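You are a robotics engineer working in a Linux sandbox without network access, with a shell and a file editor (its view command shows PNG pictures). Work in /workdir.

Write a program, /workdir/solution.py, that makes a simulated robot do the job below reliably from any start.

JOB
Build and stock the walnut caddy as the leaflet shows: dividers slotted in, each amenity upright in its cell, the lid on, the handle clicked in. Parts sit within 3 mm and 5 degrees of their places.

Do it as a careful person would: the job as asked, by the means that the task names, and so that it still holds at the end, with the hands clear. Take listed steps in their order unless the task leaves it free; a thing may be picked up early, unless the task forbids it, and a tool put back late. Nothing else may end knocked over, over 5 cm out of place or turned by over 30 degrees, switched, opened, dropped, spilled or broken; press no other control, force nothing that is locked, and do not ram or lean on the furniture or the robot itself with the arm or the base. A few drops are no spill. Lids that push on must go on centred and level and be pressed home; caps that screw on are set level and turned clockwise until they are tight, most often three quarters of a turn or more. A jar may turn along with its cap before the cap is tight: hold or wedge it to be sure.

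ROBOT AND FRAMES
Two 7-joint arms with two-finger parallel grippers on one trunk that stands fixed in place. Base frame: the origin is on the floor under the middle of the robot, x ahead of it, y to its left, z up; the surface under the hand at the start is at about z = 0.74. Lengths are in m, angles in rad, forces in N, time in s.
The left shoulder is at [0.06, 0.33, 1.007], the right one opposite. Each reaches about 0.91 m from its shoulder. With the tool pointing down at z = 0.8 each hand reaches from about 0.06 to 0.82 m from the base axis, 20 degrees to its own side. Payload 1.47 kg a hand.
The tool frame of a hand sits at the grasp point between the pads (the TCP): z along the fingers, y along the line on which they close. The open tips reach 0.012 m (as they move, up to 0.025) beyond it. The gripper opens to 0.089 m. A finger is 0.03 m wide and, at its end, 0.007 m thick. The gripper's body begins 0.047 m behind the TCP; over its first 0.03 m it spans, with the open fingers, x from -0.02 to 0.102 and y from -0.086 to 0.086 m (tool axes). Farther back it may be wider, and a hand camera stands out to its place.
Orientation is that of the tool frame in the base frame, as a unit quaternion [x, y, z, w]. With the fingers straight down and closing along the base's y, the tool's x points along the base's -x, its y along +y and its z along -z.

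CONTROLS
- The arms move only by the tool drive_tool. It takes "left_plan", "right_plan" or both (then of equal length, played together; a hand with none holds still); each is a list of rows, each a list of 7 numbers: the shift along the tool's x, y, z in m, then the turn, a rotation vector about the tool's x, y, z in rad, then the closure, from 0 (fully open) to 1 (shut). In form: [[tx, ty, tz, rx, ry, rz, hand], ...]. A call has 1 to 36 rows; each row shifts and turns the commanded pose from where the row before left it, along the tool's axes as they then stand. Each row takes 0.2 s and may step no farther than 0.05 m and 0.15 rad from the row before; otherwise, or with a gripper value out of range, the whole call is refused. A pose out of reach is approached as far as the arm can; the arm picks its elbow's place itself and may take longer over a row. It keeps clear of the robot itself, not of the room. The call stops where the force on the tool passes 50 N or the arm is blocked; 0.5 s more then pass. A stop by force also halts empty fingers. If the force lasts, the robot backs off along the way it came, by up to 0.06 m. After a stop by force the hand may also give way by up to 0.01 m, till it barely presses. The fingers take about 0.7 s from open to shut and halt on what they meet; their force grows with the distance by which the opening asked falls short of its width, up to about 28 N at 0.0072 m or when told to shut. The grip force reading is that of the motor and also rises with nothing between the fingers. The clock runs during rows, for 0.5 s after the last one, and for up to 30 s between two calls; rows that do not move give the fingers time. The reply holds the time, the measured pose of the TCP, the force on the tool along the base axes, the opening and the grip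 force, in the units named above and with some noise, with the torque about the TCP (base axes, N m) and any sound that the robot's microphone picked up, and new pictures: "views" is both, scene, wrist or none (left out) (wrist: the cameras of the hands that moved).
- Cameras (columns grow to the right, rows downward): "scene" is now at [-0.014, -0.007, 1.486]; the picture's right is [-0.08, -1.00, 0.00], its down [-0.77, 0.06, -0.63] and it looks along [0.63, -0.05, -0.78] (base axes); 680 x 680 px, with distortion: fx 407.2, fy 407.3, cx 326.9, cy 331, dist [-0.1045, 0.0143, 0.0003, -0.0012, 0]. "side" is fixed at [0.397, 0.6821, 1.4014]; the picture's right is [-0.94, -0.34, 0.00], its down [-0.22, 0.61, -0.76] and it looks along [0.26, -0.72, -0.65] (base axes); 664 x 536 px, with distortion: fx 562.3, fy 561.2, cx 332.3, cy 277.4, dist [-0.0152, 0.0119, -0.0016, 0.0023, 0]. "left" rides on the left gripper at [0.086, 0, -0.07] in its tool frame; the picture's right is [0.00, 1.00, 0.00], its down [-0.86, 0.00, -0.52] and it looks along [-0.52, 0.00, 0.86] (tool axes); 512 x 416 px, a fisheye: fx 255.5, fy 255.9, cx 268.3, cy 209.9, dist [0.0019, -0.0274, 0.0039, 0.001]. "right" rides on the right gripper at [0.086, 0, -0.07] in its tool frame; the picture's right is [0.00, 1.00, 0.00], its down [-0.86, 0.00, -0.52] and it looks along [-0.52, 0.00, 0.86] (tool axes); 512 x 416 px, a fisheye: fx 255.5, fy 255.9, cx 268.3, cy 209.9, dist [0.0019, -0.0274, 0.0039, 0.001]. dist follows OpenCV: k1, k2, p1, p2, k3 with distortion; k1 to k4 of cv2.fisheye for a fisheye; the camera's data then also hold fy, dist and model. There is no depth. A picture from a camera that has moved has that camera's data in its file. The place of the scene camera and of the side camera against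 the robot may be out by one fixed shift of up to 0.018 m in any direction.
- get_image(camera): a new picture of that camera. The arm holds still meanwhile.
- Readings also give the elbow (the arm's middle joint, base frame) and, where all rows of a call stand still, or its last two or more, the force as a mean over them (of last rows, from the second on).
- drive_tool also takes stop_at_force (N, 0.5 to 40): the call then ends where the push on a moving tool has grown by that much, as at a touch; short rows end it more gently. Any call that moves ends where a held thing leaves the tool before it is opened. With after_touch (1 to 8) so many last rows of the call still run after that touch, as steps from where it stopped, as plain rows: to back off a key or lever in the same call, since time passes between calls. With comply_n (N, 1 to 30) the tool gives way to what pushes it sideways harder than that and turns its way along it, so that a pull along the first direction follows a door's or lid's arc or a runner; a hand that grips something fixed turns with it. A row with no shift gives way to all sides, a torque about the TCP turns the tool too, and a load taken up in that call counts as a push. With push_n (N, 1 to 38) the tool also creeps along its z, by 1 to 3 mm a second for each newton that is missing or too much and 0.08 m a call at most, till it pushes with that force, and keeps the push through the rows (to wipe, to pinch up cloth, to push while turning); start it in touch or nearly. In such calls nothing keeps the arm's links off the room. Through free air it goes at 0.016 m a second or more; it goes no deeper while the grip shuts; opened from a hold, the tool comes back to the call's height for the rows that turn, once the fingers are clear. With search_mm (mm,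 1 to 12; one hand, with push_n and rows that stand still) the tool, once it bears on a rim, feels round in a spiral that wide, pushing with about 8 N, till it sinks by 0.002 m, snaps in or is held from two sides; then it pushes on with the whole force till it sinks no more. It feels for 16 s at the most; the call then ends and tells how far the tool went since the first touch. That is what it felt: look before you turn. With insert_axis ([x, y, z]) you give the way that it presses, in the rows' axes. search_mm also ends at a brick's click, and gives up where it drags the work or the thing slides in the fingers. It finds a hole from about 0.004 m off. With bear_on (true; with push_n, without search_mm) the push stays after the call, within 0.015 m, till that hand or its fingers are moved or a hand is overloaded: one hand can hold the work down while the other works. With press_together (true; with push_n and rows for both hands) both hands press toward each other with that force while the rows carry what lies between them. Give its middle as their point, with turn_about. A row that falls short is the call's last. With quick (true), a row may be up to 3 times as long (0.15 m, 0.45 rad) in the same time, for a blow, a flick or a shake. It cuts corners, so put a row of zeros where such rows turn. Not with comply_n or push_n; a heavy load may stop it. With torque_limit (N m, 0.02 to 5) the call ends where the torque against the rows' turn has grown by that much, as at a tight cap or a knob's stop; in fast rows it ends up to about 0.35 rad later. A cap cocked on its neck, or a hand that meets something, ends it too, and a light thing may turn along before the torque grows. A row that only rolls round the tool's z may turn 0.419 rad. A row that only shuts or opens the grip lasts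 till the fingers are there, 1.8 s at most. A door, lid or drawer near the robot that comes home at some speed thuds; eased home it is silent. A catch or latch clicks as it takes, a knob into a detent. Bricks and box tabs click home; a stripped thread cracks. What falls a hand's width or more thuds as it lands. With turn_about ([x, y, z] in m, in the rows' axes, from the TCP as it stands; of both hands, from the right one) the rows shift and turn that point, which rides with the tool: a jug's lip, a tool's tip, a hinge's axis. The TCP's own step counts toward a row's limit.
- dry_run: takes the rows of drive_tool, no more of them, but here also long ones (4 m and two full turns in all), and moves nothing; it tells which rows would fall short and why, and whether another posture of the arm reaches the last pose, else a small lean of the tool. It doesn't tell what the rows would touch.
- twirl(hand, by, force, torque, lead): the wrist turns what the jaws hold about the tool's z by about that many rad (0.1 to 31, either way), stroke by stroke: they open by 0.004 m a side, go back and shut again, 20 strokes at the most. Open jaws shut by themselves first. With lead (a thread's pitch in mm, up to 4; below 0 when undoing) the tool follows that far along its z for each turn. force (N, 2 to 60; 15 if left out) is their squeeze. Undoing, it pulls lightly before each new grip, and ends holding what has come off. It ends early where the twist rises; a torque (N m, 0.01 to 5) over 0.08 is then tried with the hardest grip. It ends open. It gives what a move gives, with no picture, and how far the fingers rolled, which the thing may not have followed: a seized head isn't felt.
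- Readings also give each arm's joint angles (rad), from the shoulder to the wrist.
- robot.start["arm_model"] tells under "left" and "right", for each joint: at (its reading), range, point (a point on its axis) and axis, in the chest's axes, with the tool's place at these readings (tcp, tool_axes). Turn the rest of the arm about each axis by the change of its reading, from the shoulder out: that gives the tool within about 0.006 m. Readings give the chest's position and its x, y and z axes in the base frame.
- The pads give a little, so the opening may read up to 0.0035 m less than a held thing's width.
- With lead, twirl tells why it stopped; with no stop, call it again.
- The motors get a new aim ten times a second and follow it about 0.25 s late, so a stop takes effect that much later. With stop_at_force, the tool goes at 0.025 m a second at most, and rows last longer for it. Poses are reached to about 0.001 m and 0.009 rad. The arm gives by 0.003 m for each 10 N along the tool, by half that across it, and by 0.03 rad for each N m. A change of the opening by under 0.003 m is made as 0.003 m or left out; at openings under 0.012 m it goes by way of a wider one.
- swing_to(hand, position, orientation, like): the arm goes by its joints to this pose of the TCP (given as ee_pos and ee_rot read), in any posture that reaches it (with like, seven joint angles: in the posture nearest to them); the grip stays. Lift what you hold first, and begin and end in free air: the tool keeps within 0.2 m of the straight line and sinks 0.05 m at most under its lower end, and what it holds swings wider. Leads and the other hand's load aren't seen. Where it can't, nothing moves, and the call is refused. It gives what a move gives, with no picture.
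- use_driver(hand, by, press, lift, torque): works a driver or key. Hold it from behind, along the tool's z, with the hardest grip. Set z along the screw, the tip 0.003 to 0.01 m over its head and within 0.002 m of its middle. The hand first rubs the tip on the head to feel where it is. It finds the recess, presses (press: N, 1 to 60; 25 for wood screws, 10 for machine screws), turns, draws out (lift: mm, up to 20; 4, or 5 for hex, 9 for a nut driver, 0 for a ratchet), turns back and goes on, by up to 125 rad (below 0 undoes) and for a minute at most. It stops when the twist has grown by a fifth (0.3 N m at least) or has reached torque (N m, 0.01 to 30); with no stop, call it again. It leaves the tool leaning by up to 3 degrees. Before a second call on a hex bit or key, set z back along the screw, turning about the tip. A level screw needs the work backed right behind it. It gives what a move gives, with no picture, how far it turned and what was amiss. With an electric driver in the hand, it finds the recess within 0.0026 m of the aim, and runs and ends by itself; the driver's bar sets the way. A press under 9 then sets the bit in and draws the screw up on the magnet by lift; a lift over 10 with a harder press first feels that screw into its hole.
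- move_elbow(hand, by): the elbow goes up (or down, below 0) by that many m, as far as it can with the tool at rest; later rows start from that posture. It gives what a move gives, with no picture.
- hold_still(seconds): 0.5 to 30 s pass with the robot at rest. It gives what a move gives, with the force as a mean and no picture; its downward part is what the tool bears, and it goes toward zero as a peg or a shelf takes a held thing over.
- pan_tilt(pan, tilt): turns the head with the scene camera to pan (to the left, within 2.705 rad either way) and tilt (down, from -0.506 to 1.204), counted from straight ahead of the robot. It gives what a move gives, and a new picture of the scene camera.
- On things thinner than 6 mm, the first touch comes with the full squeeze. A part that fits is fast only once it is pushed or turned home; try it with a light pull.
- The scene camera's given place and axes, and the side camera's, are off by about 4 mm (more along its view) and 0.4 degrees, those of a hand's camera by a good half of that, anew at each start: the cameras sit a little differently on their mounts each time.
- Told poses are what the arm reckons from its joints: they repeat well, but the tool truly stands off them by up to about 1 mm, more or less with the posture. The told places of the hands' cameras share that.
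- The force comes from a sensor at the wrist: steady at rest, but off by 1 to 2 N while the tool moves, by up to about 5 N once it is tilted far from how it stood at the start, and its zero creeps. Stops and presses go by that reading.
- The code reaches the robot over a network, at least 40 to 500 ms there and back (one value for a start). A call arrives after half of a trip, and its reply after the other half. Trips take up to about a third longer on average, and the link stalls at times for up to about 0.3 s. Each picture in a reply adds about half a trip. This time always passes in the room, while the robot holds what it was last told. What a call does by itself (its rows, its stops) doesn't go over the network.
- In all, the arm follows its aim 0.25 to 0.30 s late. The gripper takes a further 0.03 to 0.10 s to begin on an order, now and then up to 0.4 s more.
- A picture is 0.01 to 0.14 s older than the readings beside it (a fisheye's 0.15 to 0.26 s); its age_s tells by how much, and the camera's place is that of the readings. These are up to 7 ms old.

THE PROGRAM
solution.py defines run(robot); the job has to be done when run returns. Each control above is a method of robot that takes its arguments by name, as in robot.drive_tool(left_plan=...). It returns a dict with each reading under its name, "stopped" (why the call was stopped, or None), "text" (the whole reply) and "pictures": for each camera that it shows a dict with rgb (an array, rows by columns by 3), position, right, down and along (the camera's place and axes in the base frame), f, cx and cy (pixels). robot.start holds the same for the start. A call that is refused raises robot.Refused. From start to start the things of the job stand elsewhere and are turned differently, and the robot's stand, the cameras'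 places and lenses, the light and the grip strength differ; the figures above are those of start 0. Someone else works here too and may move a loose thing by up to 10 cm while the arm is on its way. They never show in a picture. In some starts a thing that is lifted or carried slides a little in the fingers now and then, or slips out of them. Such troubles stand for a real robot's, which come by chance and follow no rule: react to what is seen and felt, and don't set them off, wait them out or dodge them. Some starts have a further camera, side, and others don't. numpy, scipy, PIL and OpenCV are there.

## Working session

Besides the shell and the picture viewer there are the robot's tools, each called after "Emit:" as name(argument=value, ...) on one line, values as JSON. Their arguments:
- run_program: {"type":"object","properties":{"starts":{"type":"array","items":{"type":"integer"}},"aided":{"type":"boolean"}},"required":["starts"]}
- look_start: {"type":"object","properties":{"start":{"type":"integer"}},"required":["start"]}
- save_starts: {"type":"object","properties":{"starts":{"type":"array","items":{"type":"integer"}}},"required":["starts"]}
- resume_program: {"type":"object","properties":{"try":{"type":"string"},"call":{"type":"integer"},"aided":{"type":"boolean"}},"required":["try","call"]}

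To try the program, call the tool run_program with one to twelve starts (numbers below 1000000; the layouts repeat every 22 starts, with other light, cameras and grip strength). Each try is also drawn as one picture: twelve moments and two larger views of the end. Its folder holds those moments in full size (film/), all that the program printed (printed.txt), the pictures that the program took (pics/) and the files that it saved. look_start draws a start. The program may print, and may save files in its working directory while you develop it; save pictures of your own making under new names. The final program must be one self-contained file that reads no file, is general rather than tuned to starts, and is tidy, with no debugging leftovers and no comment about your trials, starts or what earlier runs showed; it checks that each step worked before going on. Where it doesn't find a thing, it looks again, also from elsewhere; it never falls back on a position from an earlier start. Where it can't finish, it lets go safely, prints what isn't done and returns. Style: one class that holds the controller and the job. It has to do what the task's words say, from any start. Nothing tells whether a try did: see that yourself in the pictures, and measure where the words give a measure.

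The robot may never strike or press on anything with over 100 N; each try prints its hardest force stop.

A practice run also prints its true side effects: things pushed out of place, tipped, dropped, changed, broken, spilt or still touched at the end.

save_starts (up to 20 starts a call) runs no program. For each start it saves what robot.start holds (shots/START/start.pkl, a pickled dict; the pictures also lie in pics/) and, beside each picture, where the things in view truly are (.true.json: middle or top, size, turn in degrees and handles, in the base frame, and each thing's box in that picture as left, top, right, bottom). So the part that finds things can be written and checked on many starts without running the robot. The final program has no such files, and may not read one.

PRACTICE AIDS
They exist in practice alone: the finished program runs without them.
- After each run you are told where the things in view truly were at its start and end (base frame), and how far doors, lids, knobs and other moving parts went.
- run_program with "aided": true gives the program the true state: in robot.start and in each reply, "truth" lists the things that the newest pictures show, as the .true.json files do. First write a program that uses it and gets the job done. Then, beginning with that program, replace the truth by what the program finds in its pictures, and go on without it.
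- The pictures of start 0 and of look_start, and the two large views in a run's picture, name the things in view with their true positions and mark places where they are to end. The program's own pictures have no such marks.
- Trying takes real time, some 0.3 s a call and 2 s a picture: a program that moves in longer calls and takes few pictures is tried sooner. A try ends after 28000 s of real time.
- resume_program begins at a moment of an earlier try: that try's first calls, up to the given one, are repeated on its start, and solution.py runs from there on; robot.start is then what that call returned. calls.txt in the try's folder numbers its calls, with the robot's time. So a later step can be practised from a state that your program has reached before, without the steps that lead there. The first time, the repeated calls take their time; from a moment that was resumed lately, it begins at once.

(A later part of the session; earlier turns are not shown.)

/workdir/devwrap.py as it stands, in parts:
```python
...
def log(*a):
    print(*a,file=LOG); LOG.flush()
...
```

Emit:
run_program(starts=[44,46,47,48,49,50,51,52], aided=true)

```text
start 44: the program ran to its end; ended at 546 s after 246 calls; force stops 0; side effects: none; picture: runs/021_start44/film.png
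truly, at the start (base frame, m): long divider middle [0.68, 0.035, 0.767], turned -90.0 degrees; long divider middle [0.718, 0.035, 0.767], turned -90.0 degrees; short divider middle [0.605, 0.345, 0.767], turned 0.0 degrees; short divider middle [0.605, 0.3, 0.767], turned 0.0 degrees; short divider middle [0.605, 0.255, 0.767], turned 0.0 degrees; mouth rinse middle [0.731, -0.272, 0.798], turned -110.0 degrees; hair balm middle [0.731, -0.128, 0.798], turned -95.0 degrees; bath foam middle [0.655, -0.293, 0.798], turned 106.0 degrees; hand cream middle [0.731, -0.2, 0.798], turned -65.0 degrees; sewing kit carton middle [0.569, -0.272, 0.785], turned -97.0 degrees; shoe sponge carton middle [0.65, -0.2, 0.785], turned -92.0 degrees; cotton buds carton middle [0.569, -0.2, 0.785], turned -87.0 degrees; shaving foam carton middle [0.65, -0.128, 0.785], turned -82.0 degrees; face scrub pot middle [0.509, -0.252, 0.775], turned -52.0 degrees; body butter pot middle [0.428, -0.223, 0.763], turned -104.0 degrees; foot soak pot middle [0.569, -0.128, 0.775], turned -90.0 degrees
truly, at the end (base frame, m): long divider middle [0.532, 0.055, 0.777], turned -90.0 degrees; long divider middle [0.584, 0.055, 0.777], turned -90.0 degrees; short divider middle [0.558, 0.108, 0.777], turned 0.0 degrees; short divider middle [0.558, 0.056, 0.777], turned 0.0 degrees; short divider middle [0.558, 0.003, 0.777], turned 0.0 degrees; mouth rinse middle [0.731, -0.272, 0.798], turned -110.0 degrees; hair balm middle [0.731, -0.128, 0.798], turned -95.0 degrees; bath foam middle [0.655, -0.293, 0.798], turned 106.0 degrees; hand cream middle [0.731, -0.2, 0.798], turned -65.0 degrees; sewing kit carton middle [0.569, -0.272, 0.785], turned -97.0 degrees; shoe sponge carton middle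 [0.65, -0.2, 0.785], turned -92.0 degrees; cotton buds carton middle [0.569, -0.2, 0.785], turned -87.0 degrees; shaving foam carton middle [0.65, -0.128, 0.785], turned -82.0 degrees; face scrub pot middle [0.509, -0.252, 0.775], turned -52.0 degrees; body butter pot middle [0.428, -0.223, 0.763], turned -104.0 degrees; foot soak pot middle [0.569, -0.128, 0.775], turned -90.0 degrees
done [1, 2, 2, 2, 1]

start 46: the program ran to its end; ended at 520 s after 220 calls; force stops 0; side effects: none; picture: runs/021_start46/film.png
truly, at the start (base frame, m): long divider middle [0.68, 0.085, 0.767], turned -90.0 degrees; long divider middle [0.718, 0.085, 0.767], turned -90.0 degrees; short divider middle [0.605, 0.395, 0.767], turned 0.0 degrees; short divider middle [0.605, 0.35, 0.767], turned 0.0 degrees; short divider middle [0.605, 0.305, 0.767], turned 0.0 degrees; mouth rinse middle [0.843, -0.311, 0.756], turned 93.0 degrees; hair balm middle [0.731, -0.078, 0.798], turned -95.0 degrees; bath foam middle [0.677, -0.207, 0.798], turned -84.0 degrees; hand cream middle [0.761, -0.178, 0.798], turned -25.0 degrees; sewing kit carton middle [0.592, -0.215, 0.785], turned -101.0 degrees; shoe sponge carton middle [0.65, -0.15, 0.785], turned -92.0 degrees; cotton buds carton middle [0.569, -0.15, 0.785], turned -87.0 degrees; shaving foam carton middle [0.671, -0.084, 0.785], turned 128.0 degrees; face scrub pot middle [0.535, -0.242, 0.775], turned 167.0 degrees; body butter pot middle [0.431, -0.233, 0.763], turned -107.0 degrees; foot soak pot middle [0.569, -0.078, 0.775], turned -90.0 degrees
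truly, at the end (base frame, m): long divider middle [0.532, 0.105, 0.777], turned -90.0 degrees; long divider middle [0.584, 0.105, 0.777], turned -90.0 degrees; short divider middle [0.558, 0.157, 0.777], turned 0.0 degrees; short divider middle [0.558, 0.105, 0.777], turned 0.0 degrees; short divider middle [0.558, 0.053, 0.777], turned 0.0 degrees; mouth rinse middle [0.843, -0.311, 0.756], turned 93.0 degrees; hair balm middle [0.731, -0.078, 0.798], turned -95.0 degrees; bath foam middle [0.677, -0.207, 0.798], turned -84.0 degrees; hand cream middle [0.761, -0.178, 0.798], turned -25.0 degrees; sewing kit carton middle [0.592, -0.215, 0.785], turned -101.0 degrees; shoe sponge carton middle [0.65, -0.15, 0.785], turned -92.0 degrees; cotton buds carton middle [0.569, -0.15, 0.785], turned -87.0 degrees; shaving foam carton middle [0.671, -0.084, 0.785], turned 128.0 degrees; face scrub pot middle [0.535, -0.242, 0.775], turned 167.0 degrees; body butter pot middle [0.431, -0.233, 0.763], turned -107.0 degrees; foot soak pot middle [0.569, -0.078, 0.775], turned -90.0 degrees
done [1, 1, 2, 2, 1]

start 47: the program ran to its end; ended at 636 s after 263 calls; force stops 0; side effects: none; picture: runs/021_start47/film.png
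truly, at the start (base frame, m): long divider middle [0.68, 0.035, 0.767], turned -90.0 degrees; long divider middle [0.718, 0.035, 0.767], turned -90.0 degrees; short divider middle [0.605, 0.345, 0.767], turned 0.0 degrees; short divider middle [0.605, 0.3, 0.767], turned 0.0 degrees; short divider middle [0.605, 0.255, 0.767], turned 0.0 degrees; mouth rinse middle [0.731, -0.272, 0.798], turned -110.0 degrees; hair balm middle [0.749, -0.129, 0.798], turned -131.0 degrees; bath foam middle [0.648, -0.29, 0.798], turned 3.0 degrees; hand cream middle [0.731, -0.2, 0.798], turned -65.0 degrees; sewing kit carton middle [0.569, -0.272, 0.785], turned -97.0 degrees; shoe sponge carton middle [0.65, -0.2, 0.785], turned -92.0 degrees; cotton buds carton middle [0.573, -0.207, 0.785], turned 47.0 degrees; shaving foam carton middle [0.65, -0.128, 0.785], turned -82.0 degrees; face scrub pot middle [0.401, -0.152, 0.763], turned 158.0 degrees; body butter pot middle [0.394, -0.283, 0.759], turned -91.0 degrees; foot soak pot middle [0.569, -0.128, 0.775], turned -90.0 degrees
truly, at the end (base frame, m): long divider middle [0.532, 0.055, 0.777], turned -90.0 degrees; long divider middle [0.584, 0.055, 0.777], turned -90.0 degrees; short divider middle [0.558, 0.108, 0.777], turned 0.0 degrees; short divider middle [0.558, 0.055, 0.777], turned 0.0 degrees; short divider middle [0.557, 0.003, 0.777], turned 0.0 degrees; mouth rinse middle [0.731, -0.272, 0.798], turned -110.0 degrees; hair balm middle [0.749, -0.129, 0.798], turned -131.0 degrees; bath foam middle [0.648, -0.29, 0.798], turned 3.0 degrees; hand cream middle [0.731, -0.2, 0.798], turned -65.0 degrees; sewing kit carton middle [0.569, -0.272, 0.785], turned -97.0 degrees; shoe sponge carton middle [0.65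, -0.2, 0.785], turned -92.0 degrees; cotton buds carton middle [0.573, -0.207, 0.785], turned 47.0 degrees; shaving foam carton middle [0.65, -0.128, 0.785], turned -82.0 degrees; face scrub pot middle [0.401, -0.152, 0.763], turned 158.0 degrees; body butter pot middle [0.394, -0.283, 0.759], turned -91.0 degrees; foot soak pot middle [0.569, -0.128, 0.775], turned -90.0 degrees
done [1, 2, 2, 2, 2]

start 48: the program ran to its end; ended at 568 s after 251 calls; force stops 0; side effects: none; picture: runs/021_start48/film.png
truly, at the start (base frame, m): long divider middle [0.68, 0.135, 0.767], turned -90.0 degrees; long divider middle [0.718, 0.135, 0.767], turned -90.0 degrees; short divider middle [0.605, 0.445, 0.767], turned 0.0 degrees; short divider middle [0.605, 0.4, 0.767], turned 0.0 degrees; short divider middle [0.605, 0.355, 0.767], turned 0.0 degrees; mouth rinse middle [0.731, -0.199, 0.798], turned -1.0 degrees; hair balm middle [0.659, -0.034, 0.798], turned -11.0 degrees; bath foam middle [0.628, -0.172, 0.798], turned -51.0 degrees; hand cream middle [0.725, -0.118, 0.798], turned 100.0 degrees; sewing kit carton middle [0.569, -0.172, 0.785], turned -97.0 degrees; shoe sponge carton middle [0.65, -0.1, 0.785], turned -92.0 degrees; cotton buds carton middle [0.569, -0.1, 0.785], turned -87.0 degrees; shaving foam carton middle [0.691, 0.293, 0.785], turned 175.0 degrees; face scrub pot middle [0.511, -0.014, 0.775], turned -9.0 degrees; body butter pot middle [0.404, -0.173, 0.763], turned -62.0 degrees; foot soak pot middle [0.569, -0.028, 0.775], turned -90.0 degrees
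truly, at the end (base frame, m): long divider middle [0.532, 0.155, 0.777], turned -90.0 degrees; long divider middle [0.662, 0.145, 0.762], turned -90.0 degrees; short divider middle [0.605, 0.445, 0.767], turned 0.0 degrees; short divider middle [0.605, 0.4, 0.767], turned 0.0 degrees; short divider middle [0.605, 0.355, 0.767], turned 0.0 degrees; mouth rinse middle [0.731, -0.199, 0.798], turned -1.0 degrees; hair balm middle [0.35, 0.1, 0.786], turned 19.0 degrees; bath foam middle [0.628, -0.172, 0.798], turned -51.0 degrees; hand cream middle [0.725, -0.118, 0.798], turned 100.0 degrees; sewing kit carton middle [0.569, -0.172, 0.785], turned -97.0 degrees; shoe sponge carton middle [0.65, -0.1, 0.785], turned -92.0 degrees; cotton buds carton middle [0.569, -0.1, 0.785], turned -87.0 degrees; shaving foam carton middle [0.35, -0.05, 0.773], turned 120.0 degrees; face scrub pot middle [0.511, -0.014, 0.775], turned -9.0 degrees; body butter pot middle [0.404, -0.173, 0.763], turned -62.0 degrees; foot soak pot middle [0.569, -0.028, 0.775], turned -90.0 degrees
GAVE UP the long divider won't go to its place

start 49: the program ran to its end; ended at 730 s after 315 calls; force stops 0; side effects: none; picture: runs/021_start49/film.png
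truly, at the start (base frame, m): long divider middle [0.68, 0.035, 0.767], turned -90.0 degrees; long divider middle [0.718, 0.035, 0.767], turned -90.0 degrees; short divider middle [0.605, 0.345, 0.767], turned 0.0 degrees; short divider middle [0.605, 0.3, 0.767], turned 0.0 degrees; short divider middle [0.605, 0.255, 0.767], turned 0.0 degrees; mouth rinse middle [0.767, -0.26, 0.798], turned 0.0 degrees; hair balm middle [0.749, -0.131, 0.798], turned -87.0 degrees; bath foam middle [0.623, -0.38, 0.756], turned -1.0 degrees; hand cream middle [0.731, -0.2, 0.798], turned -65.0 degrees; sewing kit carton middle [0.569, -0.272, 0.785], turned -97.0 degrees; shoe sponge carton middle [0.647, -0.214, 0.785], turned 143.0 degrees; cotton buds carton middle [0.569, -0.2, 0.785], turned -87.0 degrees; shaving foam carton middle [0.626, -0.151, 0.785], turned -103.0 degrees; face scrub pot middle [0.398, -0.136, 0.763], turned -129.0 degrees; body butter pot middle [0.403, -0.231, 0.763], turned -145.0 degrees; foot soak pot middle [0.569, -0.128, 0.775], turned -90.0 degrees
truly, at the end (base frame, m): long divider middle [0.53, 0.056, 0.777], turned 91.0 degrees; long divider middle [0.582, 0.056, 0.777], turned -89.0 degrees; short divider middle [0.556, 0.108, 0.777], turned 1.0 degrees; short divider middle [0.556, 0.056, 0.777], turned 1.0 degrees; short divider middle [0.557, 0.004, 0.777], turned 1.0 degrees; mouth rinse middle [0.767, -0.26, 0.798], turned 0.0 degrees; hair balm middle [0.749, -0.131, 0.798], turned -87.0 degrees; bath foam middle [0.623, -0.38, 0.756], turned -1.0 degrees; hand cream middle [0.731, -0.2, 0.798], turned -65.0 degrees; sewing kit carton middle [0.569, -0.272, 0.785], turned -97.0 degrees; shoe sponge carton middle [0.647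, -0.214, 0.785], turned 143.0 degrees; cotton buds carton middle [0.569, -0.2, 0.785], turned -87.0 degrees; shaving foam carton middle [0.626, -0.151, 0.785], turned -103.0 degrees; face scrub pot middle [0.398, -0.136, 0.763], turned -129.0 degrees; body butter pot middle [0.403, -0.231, 0.763], turned -145.0 degrees; foot soak pot middle [0.569, -0.128, 0.775], turned -90.0 degrees
done [2, 3, 2, 1, 2]

start 50: the program ran to its end; ended at 627 s after 265 calls; force stops 0; side effects: none; picture: runs/021_start50/film.png
truly, at the start (base frame, m): long divider middle [0.68, -0.065, 0.767], turned -90.0 degrees; long divider middle [0.718, -0.065, 0.767], turned -90.0 degrees; short divider middle [0.605, 0.245, 0.767], turned 0.0 degrees; short divider middle [0.605, 0.2, 0.767], turned 0.0 degrees; short divider middle [0.605, 0.155, 0.767], turned 0.0 degrees; mouth rinse middle [0.761, -0.392, 0.798], turned 2.0 degrees; hair balm middle [0.708, -0.214, 0.798], turned 38.0 degrees; bath foam middle [0.665, -0.386, 0.798], turned -169.0 degrees; hand cream middle [0.83, -0.345, 0.756], turned -88.0 degrees; sewing kit carton middle [0.588, -0.382, 0.785], turned -85.0 degrees; shoe sponge carton middle [0.65, -0.3, 0.785], turned -92.0 degrees; cotton buds carton middle [0.569, -0.3, 0.785], turned -87.0 degrees; shaving foam carton middle [0.649, -0.212, 0.785], turned -20.0 degrees; face scrub pot middle [0.468, -0.326, 0.775], turned -64.0 degrees; body butter pot middle [0.429, -0.228, 0.763], turned 105.0 degrees; foot soak pot middle [0.569, -0.228, 0.775], turned -90.0 degrees
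truly, at the end (base frame, m): long divider middle [0.532, -0.045, 0.777], turned -90.0 degrees; long divider middle [0.584, -0.045, 0.777], turned -90.0 degrees; short divider middle [0.558, 0.007, 0.777], turned 0.0 degrees; short divider middle [0.558, -0.045, 0.777], turned 0.0 degrees; short divider middle [0.558, -0.097, 0.777], turned 0.0 degrees; mouth rinse middle [0.761, -0.392, 0.798], turned 2.0 degrees; hair balm middle [0.708, -0.214, 0.798], turned 38.0 degrees; bath foam middle [0.665, -0.386, 0.798], turned -169.0 degrees; hand cream middle [0.83, -0.345, 0.756], turned -88.0 degrees; sewing kit carton middle [0.588, -0.382, 0.785], turned -85.0 degrees; shoe sponge carton middle [0.65, -0.3, 0.785], turned -92.0 degrees; cotton buds carton middle [0.569, -0.3, 0.785], turned -87.0 degrees; shaving foam carton middle [0.649, -0.212, 0.785], turned -20.0 degrees; face scrub pot middle [0.468, -0.326, 0.775], turned -64.0 degrees; body butter pot middle [0.429, -0.228, 0.763], turned 105.0 degrees; foot soak pot middle [0.569, -0.228, 0.775], turned -90.0 degrees
done [4, 1, 2, 2, 2]

start 51: the program ran to its end; ended at 574 s after 259 calls; force stops 0; side effects: none; picture: runs/021_start51/film.png
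truly, at the start (base frame, m): long divider middle [0.68, 0.085, 0.767], turned -90.0 degrees; long divider middle [0.718, 0.085, 0.767], turned -90.0 degrees; short divider middle [0.605, 0.395, 0.767], turned 0.0 degrees; short divider middle [0.605, 0.35, 0.767], turned 0.0 degrees; short divider middle [0.605, 0.305, 0.767], turned 0.0 degrees; mouth rinse middle [0.654, -0.334, 0.756], turned -4.0 degrees; hair balm middle [0.731, -0.078, 0.798], turned -95.0 degrees; bath foam middle [0.626, -0.242, 0.798], turned 105.0 degrees; hand cream middle [0.731, -0.15, 0.798], turned -65.0 degrees; sewing kit carton middle [0.569, -0.222, 0.785], turned -97.0 degrees; shoe sponge carton middle [0.672, -0.16, 0.785], turned -67.0 degrees; cotton buds carton middle [0.569, -0.15, 0.785], turned -87.0 degrees; shaving foam carton middle [0.666, -0.063, 0.785], turned 20.0 degrees; face scrub pot middle [0.488, -0.222, 0.775], turned -90.0 degrees; body butter pot middle [0.427, -0.051, 0.763], turned -19.0 degrees; foot soak pot middle [0.569, -0.078, 0.775], turned -90.0 degrees
truly, at the end (base frame, m): long divider middle [0.532, 0.106, 0.777], turned -90.0 degrees; long divider middle [0.584, 0.105, 0.777], turned -90.0 degrees; short divider middle [0.558, 0.157, 0.777], turned 0.0 degrees; short divider middle [0.558, 0.106, 0.777], turned 0.0 degrees; short divider middle [0.558, 0.054, 0.777], turned 0.0 degrees; mouth rinse middle [0.654, -0.334, 0.756], turned -4.0 degrees; hair balm middle [0.731, -0.078, 0.798], turned -95.0 degrees; bath foam middle [0.626, -0.242, 0.798], turned 105.0 degrees; hand cream middle [0.731, -0.15, 0.798], turned -65.0 degrees; sewing kit carton middle [0.569, -0.222, 0.785], turned -97.0 degrees; shoe sponge carton middle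 [0.672, -0.16, 0.785], turned -67.0 degrees; cotton buds carton middle [0.569, -0.15, 0.785], turned -87.0 degrees; shaving foam carton middle [0.666, -0.063, 0.785], turned 20.0 degrees; face scrub pot middle [0.488, -0.222, 0.775], turned -90.0 degrees; body butter pot middle [0.427, -0.051, 0.763], turned -19.0 degrees; foot soak pot middle [0.569, -0.078, 0.775], turned -90.0 degrees
done [1, 3, 3, 1, 2]

start 52: the program ran to its end; ended at 1561 s after 682 calls; force stops 0; side effects: none; picture: runs/021_start52/film.png
truly, at the start (base frame, m): long divider middle [0.68, -0.015, 0.767], turned -90.0 degrees; long divider middle [0.718, -0.015, 0.767], turned -90.0 degrees; short divider middle [0.605, 0.295, 0.767], turned 0.0 degrees; short divider middle [0.605, 0.25, 0.767], turned 0.0 degrees; short divider middle [0.605, 0.205, 0.767], turned 0.0 degrees; mouth rinse middle [0.712, -0.349, 0.798], turned -33.0 degrees; hair balm middle [0.724, -0.201, 0.798], turned -136.0 degrees; bath foam middle [0.625, -0.308, 0.798], turned -109.0 degrees; hand cream middle [0.833, -0.28, 0.757], turned -89.0 degrees; sewing kit carton middle [0.569, -0.322, 0.785], turned -97.0 degrees; shoe sponge carton middle [0.656, -0.241, 0.785], turned -119.0 degrees; cotton buds carton middle [0.569, -0.25, 0.785], turned -87.0 degrees; shaving foam carton middle [0.645, -0.166, 0.785], turned 158.0 degrees; face scrub pot middle [0.487, -0.252, 0.775], turned 13.0 degrees; body butter pot middle [0.39, -0.213, 0.763], turned 168.0 degrees; foot soak pot middle [0.569, -0.178, 0.775], turned -90.0 degrees
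truly, at the end (base frame, m): long divider middle [0.534, 0.005, 0.777], turned 91.0 degrees; long divider middle [0.586, 0.006, 0.777], turned -89.0 degrees; short divider middle [0.605, 0.295, 0.767], turned 0.0 degrees; short divider middle [0.321, -0.001, 0.755], turned -90.0 degrees; short divider middle [0.387, -0.048, 0.755], turned -88.0 degrees; mouth rinse middle [0.712, -0.349, 0.798], turned -33.0 degrees; hair balm middle [0.724, -0.201, 0.798], turned -136.0 degrees; bath foam middle [0.625, -0.308, 0.798], turned -109.0 degrees; hand cream middle [0.833, -0.28, 0.757], turned -89.0 degrees; sewing kit carton middle [0.569, -0.322, 0.785], turned -97.0 degrees; shoe sponge carton middle [0.656, -0.241, 0.785], turned -119.0 degrees; cotton buds carton middle [0.569, -0.25, 0.785], turned -87.0 degrees; shaving foam carton middle [0.645, -0.166, 0.785], turned 158.0 degrees; face scrub pot middle [0.487, -0.252, 0.775], turned 13.0 degrees; body butter pot middle [0.39, -0.213, 0.763], turned 168.0 degrees; foot soak pot middle [0.569, -0.178, 0.775], turned -90.0 degrees
GAVE UP the short divider won't go to its place
```

```bash
cd /workdir && cat > ev.sh <<'E'
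#!/bin/sh
# events of the steps that were not plain
for r in "$@"; do echo == $r; sed -n '/mark stock/,$p' runs/$r/log.txt | grep -E '^ plan|^ relay|DROP|NO PLAN|missing|REFUSED|out of reach|left the tool|passed|   find|blocked|^== mark|^== end|GAVE|marks.* [0-9.]+ [0-9.]+$' | sed -E 's/ az -?[0-9]+//; s/e\[[^]]*\]//; s/F \[.*gap/gap/; s/ \(sl.*//; s/long divider/LD/; s/short divider/SD/; s/0\.([0-9]{3})[0-9]/.\1/g; s/(marks [0-9.]{4})[0-9]* ([0-9.]{4})[0-9]*/\1 \2/; s/^ +//' | awk '/^== (mark|end)/{if(n>1)print b; b="";n=0;next}{b=b substr($0,1,100) "; "; n++}'; done
E
chmod +x ev.sh; ./ev.sh 021_start44 021_start46 021_start47 021_start49 021_start50 021_start51
```

```text
== 021_start44
find shoe sponge 3 [.650 -.200 .751] tilt 0.1 yaw 87.7 1.12; plan LD home l; 
plan LD home l; DROP LD [.583 .055 .811] tilt 0.3 yaw 89.7; find LD 3 [.600 .047 .777] tilt 8.6 yaw 90.5 1.25; plan LD home l; 
plan SD home l; DROP SD [.587 .163 .811] tilt 0.4 yaw -179.7; find SD 3 [.597 .212 .752] tilt 0.1 yaw 0.7 1.33; plan SD home l; 
plan SD home l; DROP SD [.558 .054 .812] tilt 0.2 yaw -180.0; find SD 3 [.561 .100 .761] tilt 0.0 yaw -1.0 0.8; find SD 3 [.561 .096 .794] tilt 89.5 yaw -1.0 1.11; marks 1.56 .360; plan SD relay l; relay r; 
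== 021_start46
find shoe sponge 3 [.650 -.150 .817] tilt 0.2 yaw -92.1 DOWN 1.08; plan LD home l; 
plan SD home l; DROP SD [.605 .304 .791] tilt 0.1 yaw 179.7; find SD 3 [.605 .304 .761] tilt 7.4 yaw -0.4 1.23; plan SD home l; 
plan SD home l; DROP SD [.557 .104 .811] tilt 0.3 yaw -179.9; find SD 3 [.562 .126 .792] tilt 0.1 yaw 0.2 1.07; plan SD home r; 
== 021_start47
find body butter 3 [.417 -.283 .757] tilt 88.1 yaw 178.4 1.26; marks 2.43 .425; plan LD home l; 
plan LD home l; DROP LD [.717 .035 .792] tilt 0.1 yaw 89.8; find LD 3 [.718 .035 .759] tilt 6.0 yaw 89.6 1.28; plan LD home l; 
plan SD home l; DROP SD [.587 .163 .812] tilt 0.1 yaw -179.9; find SD 3 [.595 .203 .752] tilt 0.1 yaw 0.4 1.26; plan SD home l; 
plan SD home l; DROP SD [.585 .201 .812] tilt 0.3 yaw 179.8; find SD 3 [.594 .249 .763] tilt 0.1 yaw -0.1 1.24; plan SD home l; 
plan SD home l; DROP SD [.572 .177 .812] tilt 0.2 yaw 179.8; find SD 3 [.579 .214 .752] tilt 0.2 yaw 0.0 1.32; plan SD home l; 
== 021_start49
plan LD home l; DROP LD [.594 .046 .811] tilt 0.1 yaw 90.0; find LD 3 [.604 .040 .790] tilt 0.2 yaw 95.0 0.36; find LD 3 [.610 .040 .794] tilt 89.3 yaw 89.0 1.18; marks .216 1.63; plan LD relay l; relay r; 
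plan LD home l; DROP LD [.581 .056 .812] tilt 0.3 yaw 90.8; find LD 3 [.590 .057 .789] tilt 0.3 yaw 94.9 0.32; find LD 3 [.625 .050 .780] tilt 89.6 yaw -86.0 1.15; marks 13.3 3.22; plan LD aside r; find LD 3 [.305 .048 .742] tilt 88.8 yaw -90.5 1.28; marks 3.90 .302; plan LD relay l; relay r; 
plan SD home l; DROP SD [.568 .072 .811] tilt 0.3 yaw -179.7; find SD 3 [.553 .130 .751] tilt 41.1 yaw 0.9 0.68; find SD 3 [.572 .093 .792] tilt 0.0 yaw 0.4 1.08; plan SD home r; 
plan SD home l; DROP SD [.603 .346 .799] tilt 0.4 yaw -179.7; find SD 3 [.604 .347 .755] tilt 7.8 yaw -0.3 1.21; plan SD home l; 
== 021_start50
find shoe sponge 3 [.649 -.300 .750] tilt 0.1 yaw 88.1 1.17; plan LD home r; DROP LD [.680 -.065 .812] tilt 0.1 yaw -90.2; find LD 3 [.680 -.062 .763] tilt 38.7 yaw 89.8 0.77; find LD 3 [.678 -.062 .765] tilt 89.2 yaw 89.6 1.06; marks 9.03 .393; plan LD aside r; plan LD aside r; find LD 3 [.350 -.047 .739] tilt 0.1 yaw 90.0 1.29; plan LD relay r; relay l; 
plan SD home l; DROP SD [.604 .156 .802] tilt 0.2 yaw -179.9; find SD 3 [.605 .156 .752] tilt 0.0 yaw 0.2 1.27; plan SD home l; 
plan SD home l; DROP SD [.604 .200 .812] tilt 0.2 yaw 179.9; find SD 3 [.605 .200 .760] tilt 7.3 yaw -0.1 1.24; plan SD home l; 
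plan SD home l; DROP SD [.603 .245 .811] tilt 0.1 yaw -179.9; find SD 3 [.605 .245 .752] tilt 0.0 yaw 0.3 1.28; plan SD home l; 
== 021_start51
plan LD home l; plan LD home l; DROP LD [.718 .085 .796] tilt 0.6 yaw 89.8; find LD 3 [.718 .084 .752] tilt 0.1 yaw 89.9 1.31; plan LD home l; 
plan SD home l; DROP SD [.583 .191 .812] tilt 0.3 yaw 179.8; find SD 3 [.592 .246 .751] tilt 0.0 yaw -1.5 0.82; find SD 3 [.593 .271 .754] tilt 89.9 yaw -1.5 1.31; marks .394 6.62; plan SD aside l; find SD 3 [.305 -.000 .743] tilt 89.1 yaw 90.2 1.33; marks 5.50 .356; plan SD relay r; relay l; 
plan SD home l; DROP SD [.604 .396 .791] tilt 0.2 yaw -179.9; find SD 3 [.605 .395 .751] tilt 0.1 yaw 0.0 1.27; plan SD home l; 
```

```bash
cd /workdir && ./ev.sh 021_start48 021_start52
```

```text
== 021_start48
find cream jar 3 [.512 -.094 .752] tilt 0.1 yaw 0.0 1.17; plan LD home l; DROP LD [.679 .135 .802] tilt 0.3 yaw 90.2; find LD 3 [.679 .134 .752] tilt 0.1 yaw 90.0 1.2; plan LD home l; 
plan LD home l; plan LD home l; DROP LD [.606 .151 .806] tilt 0.1 yaw 90.0; find LD 3 [.661 .152 .762] tilt 0.1 yaw 89.8 0.7; find LD 3 [.650 .144 .754] tilt 57.2 yaw 89.9 1.08; plan shaving foam aside l; plan hair balm aside r; NO PLAN LD; find LD 3 [.650 .144 .753] tilt 57.3 yaw 89.9 1.2; NO PLAN LD; find LD 3 [.650 .144 .753] tilt 57.2 yaw 89.9 1.22; NO PLAN LD; find LD 3 [.650 .144 .753] tilt 57.3 yaw 89.9 1.2; NO PLAN LD; find LD 3 [.650 .144 .753] tilt 57.3 yaw 89.9 1.2; NO PLAN LD; find LD 3 [.650 .144 .754] tilt 57.3 yaw 89.9 1.24; NO PLAN LD; find LD 3 [.650 .144 .753] tilt 57.3 yaw 89.9 1.2; NO PLAN LD; find LD 3 [.650 .144 .753] tilt 57.1 yaw 89.9 1.19; NO PLAN LD; GAVE UP the LD won't go to its place; 
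== 021_start52
plan LD home r; DROP LD [.532 .004 .811] tilt 0.1 yaw -90.1; find LD 3 [.551 -.002 .779] tilt 16.6 yaw -92.1 0.74; find LD 3 [.579 -.002 .780] tilt 89.4 yaw -91.9 1.19; marks 11.1 1.15; plan LD relay r; relay l; 
plan LD home r; DROP LD [.584 .004 .812] tilt 0.2 yaw -90.0; find LD 3 [.628 -.002 .777] tilt 8.6 yaw 91.3 1.24; plan LD home r; 
plan SD home l; DROP SD [.604 .204 .812] tilt 0.2 yaw 179.7; find SD 3 [.606 .216 .751] tilt 0.0 yaw -3.5 0.69; find SD 3 [.604 .231 .753] tilt 50.5 yaw -0.2 1.23; plan SD aside l; DROP SD [.603 .249 .811] tilt 0.2 yaw -179.8; find SD 3 [.604 .249 .761] tilt 7.1 yaw -0.0 1.19; plan SD aside l; find SD 3 [.320 -.000 .739] tilt 0.2 yaw 90.5 1.36; plan SD aside l; find SD 3 [.381 -.050 .739] tilt 0.0 yaw 90.4 1.34; plan SD home l; find SD 3 [.381 -.051 .739] tilt 0.1 yaw 90.6 1.34; plan SD home l; find SD 3 [.382 -.051 .739] tilt 0.0 yaw 90.7 1.3; plan SD home l; find SD 3 [.382 -.050 .739] tilt 0.2 yaw 91.0 1.33; plan SD home l; find SD 3 [.384 -.049 .739] tilt 0.1 yaw 91.7 1.34; plan SD home l; find SD 3 [.385 -.048 .740] tilt 0.0 yaw 91.5 1.31; plan SD home l; find SD 3 [.386 -.048 .740] tilt 0.0 yaw 91.6 1.32; plan SD home l; find SD 3 [.386 -.047 .739] tilt 0.0 yaw 92.0 1.34; plan SD home l; GAVE UP the SD won't go to its place; 
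```

```bash
cd /workdir && awk '/plan short divider home l/{n++} n==3' runs/021_start52/log.txt | sed -E 's/stopped in row [0-9]+ \((left|right) hand\): the force on the tool changed[^|]*got/STOP/g; s/ \[[-0-9., ]{35,}\]$//; s/ az -?[0-9]+//; s/, /,/g; s/ drive//; s/gap //; s/ +$//' | cut -c1-130 | head -48; grep -E 'plan|find|marks|track|grip|DROP' runs/021_start50/log.txt | sed -n '/DROP long/,/relay l/p' | cut -c1-140
```

```text
 plan short divider home l (sl0 w2.5 r12.8)>(sl0 w0.6 r8.5) c0.4 g22
  #306 t731 r [0.3902,-0.0342,1.0305] e[-0.5 0.1 0.5|-2 2 -2] F [0.0,-0.3,1.1] T [0.07,-0.01,0.0] 0.0884 0.1
  #307 t734 swing r [0.4002,-0.4201,1.0301]  F [-0.5,0.1,1.2] T [-0.03,-0.06,0.01] 0.0884 0.1
  #308 t739 l [0.3814,-0.0512,0.8375] e[-0.2 -0.0 0.1|-1 -2 -4] F [0.2,-0.7,0.4] T [0.09,0.06,0.0] 0.026 0.0
   track short divider [0.3810 -0.0517 0.7399] tilt 0.0 yaw 90.5 1.24 moved [-0.6 -0.6 -0. ]
  #310 t742 l [0.3808,-0.0518,0.8072] e[-0.2 -0.0 -0.2|-0 -2 -2] F [0.3,-0.6,0.6] T [0.09,0.07,0.0] 0.026 0.0
  #311 t744 l [0.3808,-0.052,0.7774] e[-0.2 -0.2 -0.0|-0 -2 -2] F [0.5,-0.9,0.5] T [0.13,0.09,0.01] 0.026 0.1
  #312 t746 l [0.3808,-0.052,0.7775] e[-0.2 -0.2 0.1|-0 -2 -2] F [0.6,-0.9,0.7] T [0.12,0.1,0.02] 0.004 25.8
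   grip 0.004 25.8 [ 0.6 -0.9  0.7] [-0.2256 -0.2402  0.0757]
  #313 t748 l [0.3805,-0.0519,0.8499] e[-0.5 -0.1 0.5|-0 -2 -2] F [0.3,-0.9,0.3] T [0.13,0.07,0.0] 0.004 26.1
  #314 t753 l [0.5572,-0.0469,0.85] e[-0.1 0.1 0.6|4 2 3] F [0.3,-0.6,0.4] T [0.07,0.07,0.01] 0.004 25.5
   tray left [0.5575 0.0050 0.7521] tilt 0.0 yaw -0.0 0.8
  #316 t757 swing r [0.4275,-0.1766,1.0296]  F [-0.1,0.3,1.1] T [-0.12,0.06,-0.02] 0.0884 0.1
  #317 t759 r [0.4277,-0.1771,0.9732] e[-0.2 -0.8 -0.3|3 -2 -0] F [-0.4,0.4,1.1] T [-0.12,0.03,-0.04] 0.0884 0.1
  #319 t761 r [0.5069,-0.1562,0.9425] e[0.6 0.1 0.6|-4 -1 -3] F [-0.3,0.3,1.1] T [-0.14,0.01,-0.03] 0.0884 0.0
  #321 t764 r [0.5063,-0.1565,1.0297] e[-0.0 -0.2 -0.3|-4 -1 -3] F [-0.3,0.6,0.7] T [-0.14,0.0,-0.03] 0.0884 0.1
   tray right [0.5583 0.0054 0.7520] tilt 0.0 yaw 0.2 0.77
   tray right [0.5582 0.0057 0.7519] tilt 0.0 yaw 0.2 0.81
   load right 2 shift [ 0.4  0.6 -0.4] turn [-0.3  0.   0.2] [0.9 0.9]
  #322 t766 l [0.558,-0.0478,0.8378] e[-0.5 -0.3 -0.4|2 -3 0] F [0.3,-0.7,0.3] T [0.1,0.06,0.0] 0.004 25.8
  #323 t769 l [0.5594,-0.0478,0.8294] e[0.9 -0.3 0.2|2 -3 0] F [0.2,-0.7,0.3] T [0.1,0.04,0.0] 0.004 25.7
  #324 t771 l [0.5599,-0.048,0.8296] e[-1.2 -0.5 0.4|2 -3 0] F [-0.1,-0.7,0.4] T [0.11,0.05,0.0] 0.004 25.5 STOP
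  #325 t772 l [0.5584,-0.0479,0.8271] e[0.7 0.1 2.9|0 23 0] F [-0.4,-0.7,0.4] T [0.13,0.11,0.02] 0.004 25.4 STOP
   slot 0 1 [-0.  -0.3 27.8]
  #326 t774 l [0.5577,-0.0475,0.8386] e[0.9 0.0 0.3|-1 -8 0] F [0.4,-1.0,0.6] T [0.14,0.09,0.02] 0.004 25.3
  #327 t777 l [0.557,-0.0474,0.8295] e[0.2 0.1 0.2|-1 -8 0] F [0.4,-0.7,0.8] T [0.13,0.1,0.02] 0.004 26.0
  #328 t780 l [0.555,-0.0473,0.8296] e[0.8 0.2 0.3|-3 -10 0] F [1.4,-0.8,0.8] T [0.12,0.11,0.02] 0.004 25.9
  #329 t782 l [0.557,-0.0473,0.8241] e[0.5 0.2 0.3|1 -10 -2] F [2.0,-0.3,1.0] T [0.1,0.07,-0.01] 0.004 25.4
   tipping 0 0.02
  #330 t785 l [0.5573,-0.0478,0.8143] e[0.8 -0.3 18.5|3 -6 -4] F [0.5,-0.3,1.8] T [0.12,0.1,-0.01] 0.004 25.9 STOP
   slot 0 -1 [-0.2 -0.2 15. ]
  #331 t787 l [0.5564,-0.0477,0.8469] e[-0.9 0.1 -0.4|-2 0 2] F [0.3,-0.8,0.3] T [0.12,0.05,0.01] 0.004 25.7
  #332 t788 l [0.5574,-0.0475,0.847] e[-0.3 0.0 -0.3|-7 -8 6] F [0.4,-0.7,0.5] T [0.1,0.08,0.01] 0.004 26.2
   tray left [0.5579 0.0050 0.7522] tilt 0.0 yaw 0.0 0.79
  #334 t791 l [0.5586,-0.0475,0.8381] e[-0.3 -0.0 -0.3|-5 -7 5] F [0.4,-0.9,0.4] T [0.12,0.07,0.0] 0.004 25.9
  #335 t794 l [0.5592,-0.0474,0.8288] e[0.3 0.1 -0.6|-5 -7 5] F [0.4,-0.9,0.3] T [0.14,0.07,0.0] 0.004 25.9
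  #336 t796 l [0.5597,-0.0475,0.8289] e[-1.8 -0.0 -0.5|-5 -5 5] F [-0.3,-1.3,0.4] T [0.13,0.1,-0.02] 0.004 25.1 STOP
  #337 t798 l [0.5582,-0.0471,0.8266] e[0.7 0.4 3.1|0 15 -2] F [-0.2,-0.6,0.6] T [0.11,0.13,0.0] 0.004 25.3 STOP
   slot 0 1 [-0.2  0.2 27.2]
  #338 t800 l [0.5577,-0.0484,0.8385] e[0.5 -0.9 0.1|1 -4 1] F [0.5,-0.9,0.4] T [0.13,0.11,0.02] 0.004 25.9
  #339 t802 l [0.5577,-0.0481,0.8326] e[0.5 -0.6 3.2|1 -4 -1] F [0.3,-0.2,1.3] T [0.14,0.14,-0.02] 0.004 25.8 STOP
   slot 0 -1 [ 1.9 -0.6 33.2]
  #340 t804 l [0.5589,-0.0464,0.8384] e[0.0 0.1 0.0|-4 -1 -1] F [0.3,-0.8,0.3] T [0.11,0.06,0.0] 0.004 25.7
  #341 t808 l [0.559,-0.0467,0.8296] e[0.1 -0.2 0.2|-4 -1 -3] F [0.3,-0.9,0.5] T [0.07,0.04,-0.01] 0.004 25.6
  #342 t809 l [0.5604,-0.0471,0.8295] e[-1.1 -0.6 0.1|-4 -1 -1] F [-0.4,-0.8,0.4] T [0.1,0.01,-0.01] 0.004 25.9 STOP
  #343 t812 l [0.5583,-0.0469,0.8239] e[0.2 0.2 -0.2|4 -1 -2] F [0.5,-0.9,0.4] T [0.06,0.06,-0.01] 0.004 25.5
   tipping 0 0.0
  #344 t814 l [0.5581,-0.0475,0.8142] e[-0.0 -0.4 18.1|6 -5 2] F [0.0,-0.3,1.1] T [0.08,0.07,0.02] 0.004 25.8 STOP
 DROP long divider [0.6802 -0.0652 0.8121] tilt 0.1 az -135 yaw -90.2
   find long divider 3 [0.6809 -0.0625 0.7633] tilt 38.7 az -0 yaw 89.8 0.77
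   find long divider 3 [0.6786 -0.0623 0.7654] tilt 89.2 az -0 yaw 89.6 1.06
   marks 9.035325 0.3935337
 plan long divider aside r (sl0 w2.0 r6.7)>(sl0 w2.3 r14.2) c3.7 g22
   track long divider [0.7180 -0.0653 0.7604] tilt 0.3 az -177 yaw 89.9 0.95 moved [ 4.6 -7.7 -0. ]
 plan long divider aside r (sl1 w2.0 r6.6)>(sl0 w2.3 r14.2) c3.7 g22
   track long divider [0.7179 -0.0657 0.7604] tilt 0.3 az -177 yaw 90.0 1.07 moved [-0.1 -0.5 -0. ]
   grip 0.004 26.4 [0.3 0.  0.1] [-0.4569  0.2466 -3.7203]
   find long divider 3 [0.3500 -0.0478 0.7397] tilt 0.1 az 55 yaw 90.0 1.29
 plan long divider relay r (sl1 w5.2 r1.7)>(sl45 w3.5 r30.0) c1.0 g7
   track long divider [0.6785 -0.0622 0.7655] tilt 89.4 az -0 yaw 89.7 1.07 moved [-0.2  0.1  0.1]
   grip 0.03 28.2 [0.3 0.2 0.5] [-0.466  -1.2338 -3.3287]
   grip 0.004 26.1 [-0.5  0.5  0.3] [-0.3808  0.2217  0.0637]
   track long divider [0.5323 -0.0443 0.7614] tilt 0.3 az 178 yaw 90.0 1.07 moved [ 0.1 -0.5  0. ]
 plan long divider home r (sl0 w2.3 r12.9)>(sl0 w2.1 r12.7) c0.2 g22
   track long divider [0.3501 -0.0482 0.7397] tilt 0.1 az 61 yaw 90.0 1.2 moved [ 0.  -0.3  0. ]
   grip 0.004 26.1 [ 0.  -0.1  0.7] [-0.5134  0.2984 -0.4527]
   track long divider [0.5841 -0.0443 0.7625] tilt 0.2 az -25 yaw -90.0 1.1 moved [ 0.7  0.1 -0. ]
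 plan short divider home l (sl0 w3.5 r13.5)>(sl0 w3.8 r9.3) c0.3 g22
   track short divider [0.6052 0.1559 0.7523] tilt 0.1 az -99 yaw 0.1 1.11 moved [ 0.   0.1 -0. ]
   grip 0.004 26.0 [-0.1  0.5  0.3] [ 0.2931 -0.1944 -0.3567]
 DROP short divider [0.6046 0.1561 0.8022] tilt 0.2 az -135 yaw -179.9
   find short divider 3 [0.6053 0.1560 0.7524] tilt 0.0 az -146 yaw 0.2 1.27
 plan short divider home l (sl0 w3.5 r13.7)>(sl0 w3.8 r9.3) c0.3 g22
   track short divider [0.6052 0.1560 0.7524] tilt 0.0 az -122 yaw 0.2 1.14 moved [-0.1 -0.1  0. ]
   grip 0.004 25.6 [-0.1  0.8  0.2] [ 0.5399 -0.4663 -0.0924]
   track short divider [0.5582 -0.0968 0.7617] tilt 0.1 az 102 yaw -179.9 0.97 moved [ 0.4 -0.4  0. ]
 plan short divider home l (sl0 w3.4 r13.6)>(sl0 w3.8 r9.3) c0.3 g22
   track short divider [0.6051 0.2010 0.7524] tilt 0.2 az -86 yaw 0.0 1.14 moved [0.1 0.1 0. ]
   grip 0.004 26.0 [-0.2  0.4  0.4] [ 0.4294 -0.2559 -0.0603]
 DROP short divider [0.6042 0.2002 0.8121] tilt 0.2 az -45 yaw 179.9
   find short divider 3 [0.6050 0.2001 0.7607] tilt 7.3 az 139 yaw -0.1 1.24
 plan short divider home l (sl7 w3.3 r19.3)>(sl0 w3.8 r9.3) c0.4 g22
   track short divider [0.6052 0.2008 0.7607] tilt 7.2 az 140 yaw -0.0 1.15 moved [ 0.2  0.7 -0. ]
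   grip 0.004 26.2 [-0.1  0.3 -0.3] [ 1.3898 -0.1813 -0.8048]
   track short divider [0.5592 -0.0446 0.7624] tilt 0.2 az -144 yaw -179.8 0.98 moved [0.2 0.6 0. ]
 plan short divider home l (sl0 w3.3 r12.7)>(sl0 w3.7 r9.3) c0.3 g22
   track short divider [0.6037 0.2461 0.7514] tilt 0.1 az -94 yaw 0.0 1.15 moved [-1.2  0.3 -0. ]
   grip 0.004 25.6 [0.5 1.  0.2] [ 1.3951 -0.5409 -0.8835]
 DROP short divider [0.6033 0.2455 0.8112] tilt 0.1 az -180 yaw -179.9
   find short divider 3 [0.6051 0.2458 0.7524] tilt 0.0 az -137 yaw 0.3 1.28
 plan short divider home l (sl0 w3.3 r13.7)>(sl0 w3.7 r9.3) c0.3 g22
   track short divider [0.6047 0.2460 0.7524] tilt 0.1 az -97 yaw 0.3 1.11 moved [-0.5  0.3  0. ]
   grip 0.004 26.1 [ 0.5  0.7 -0.2] [-0.3644 -0.4653 -0.291 ]
   track short divider [0.5584 0.0078 0.7625] tilt 0.4 az -97 yaw -179.8 0.99 moved [-0.1 -0.1  0. ]
```

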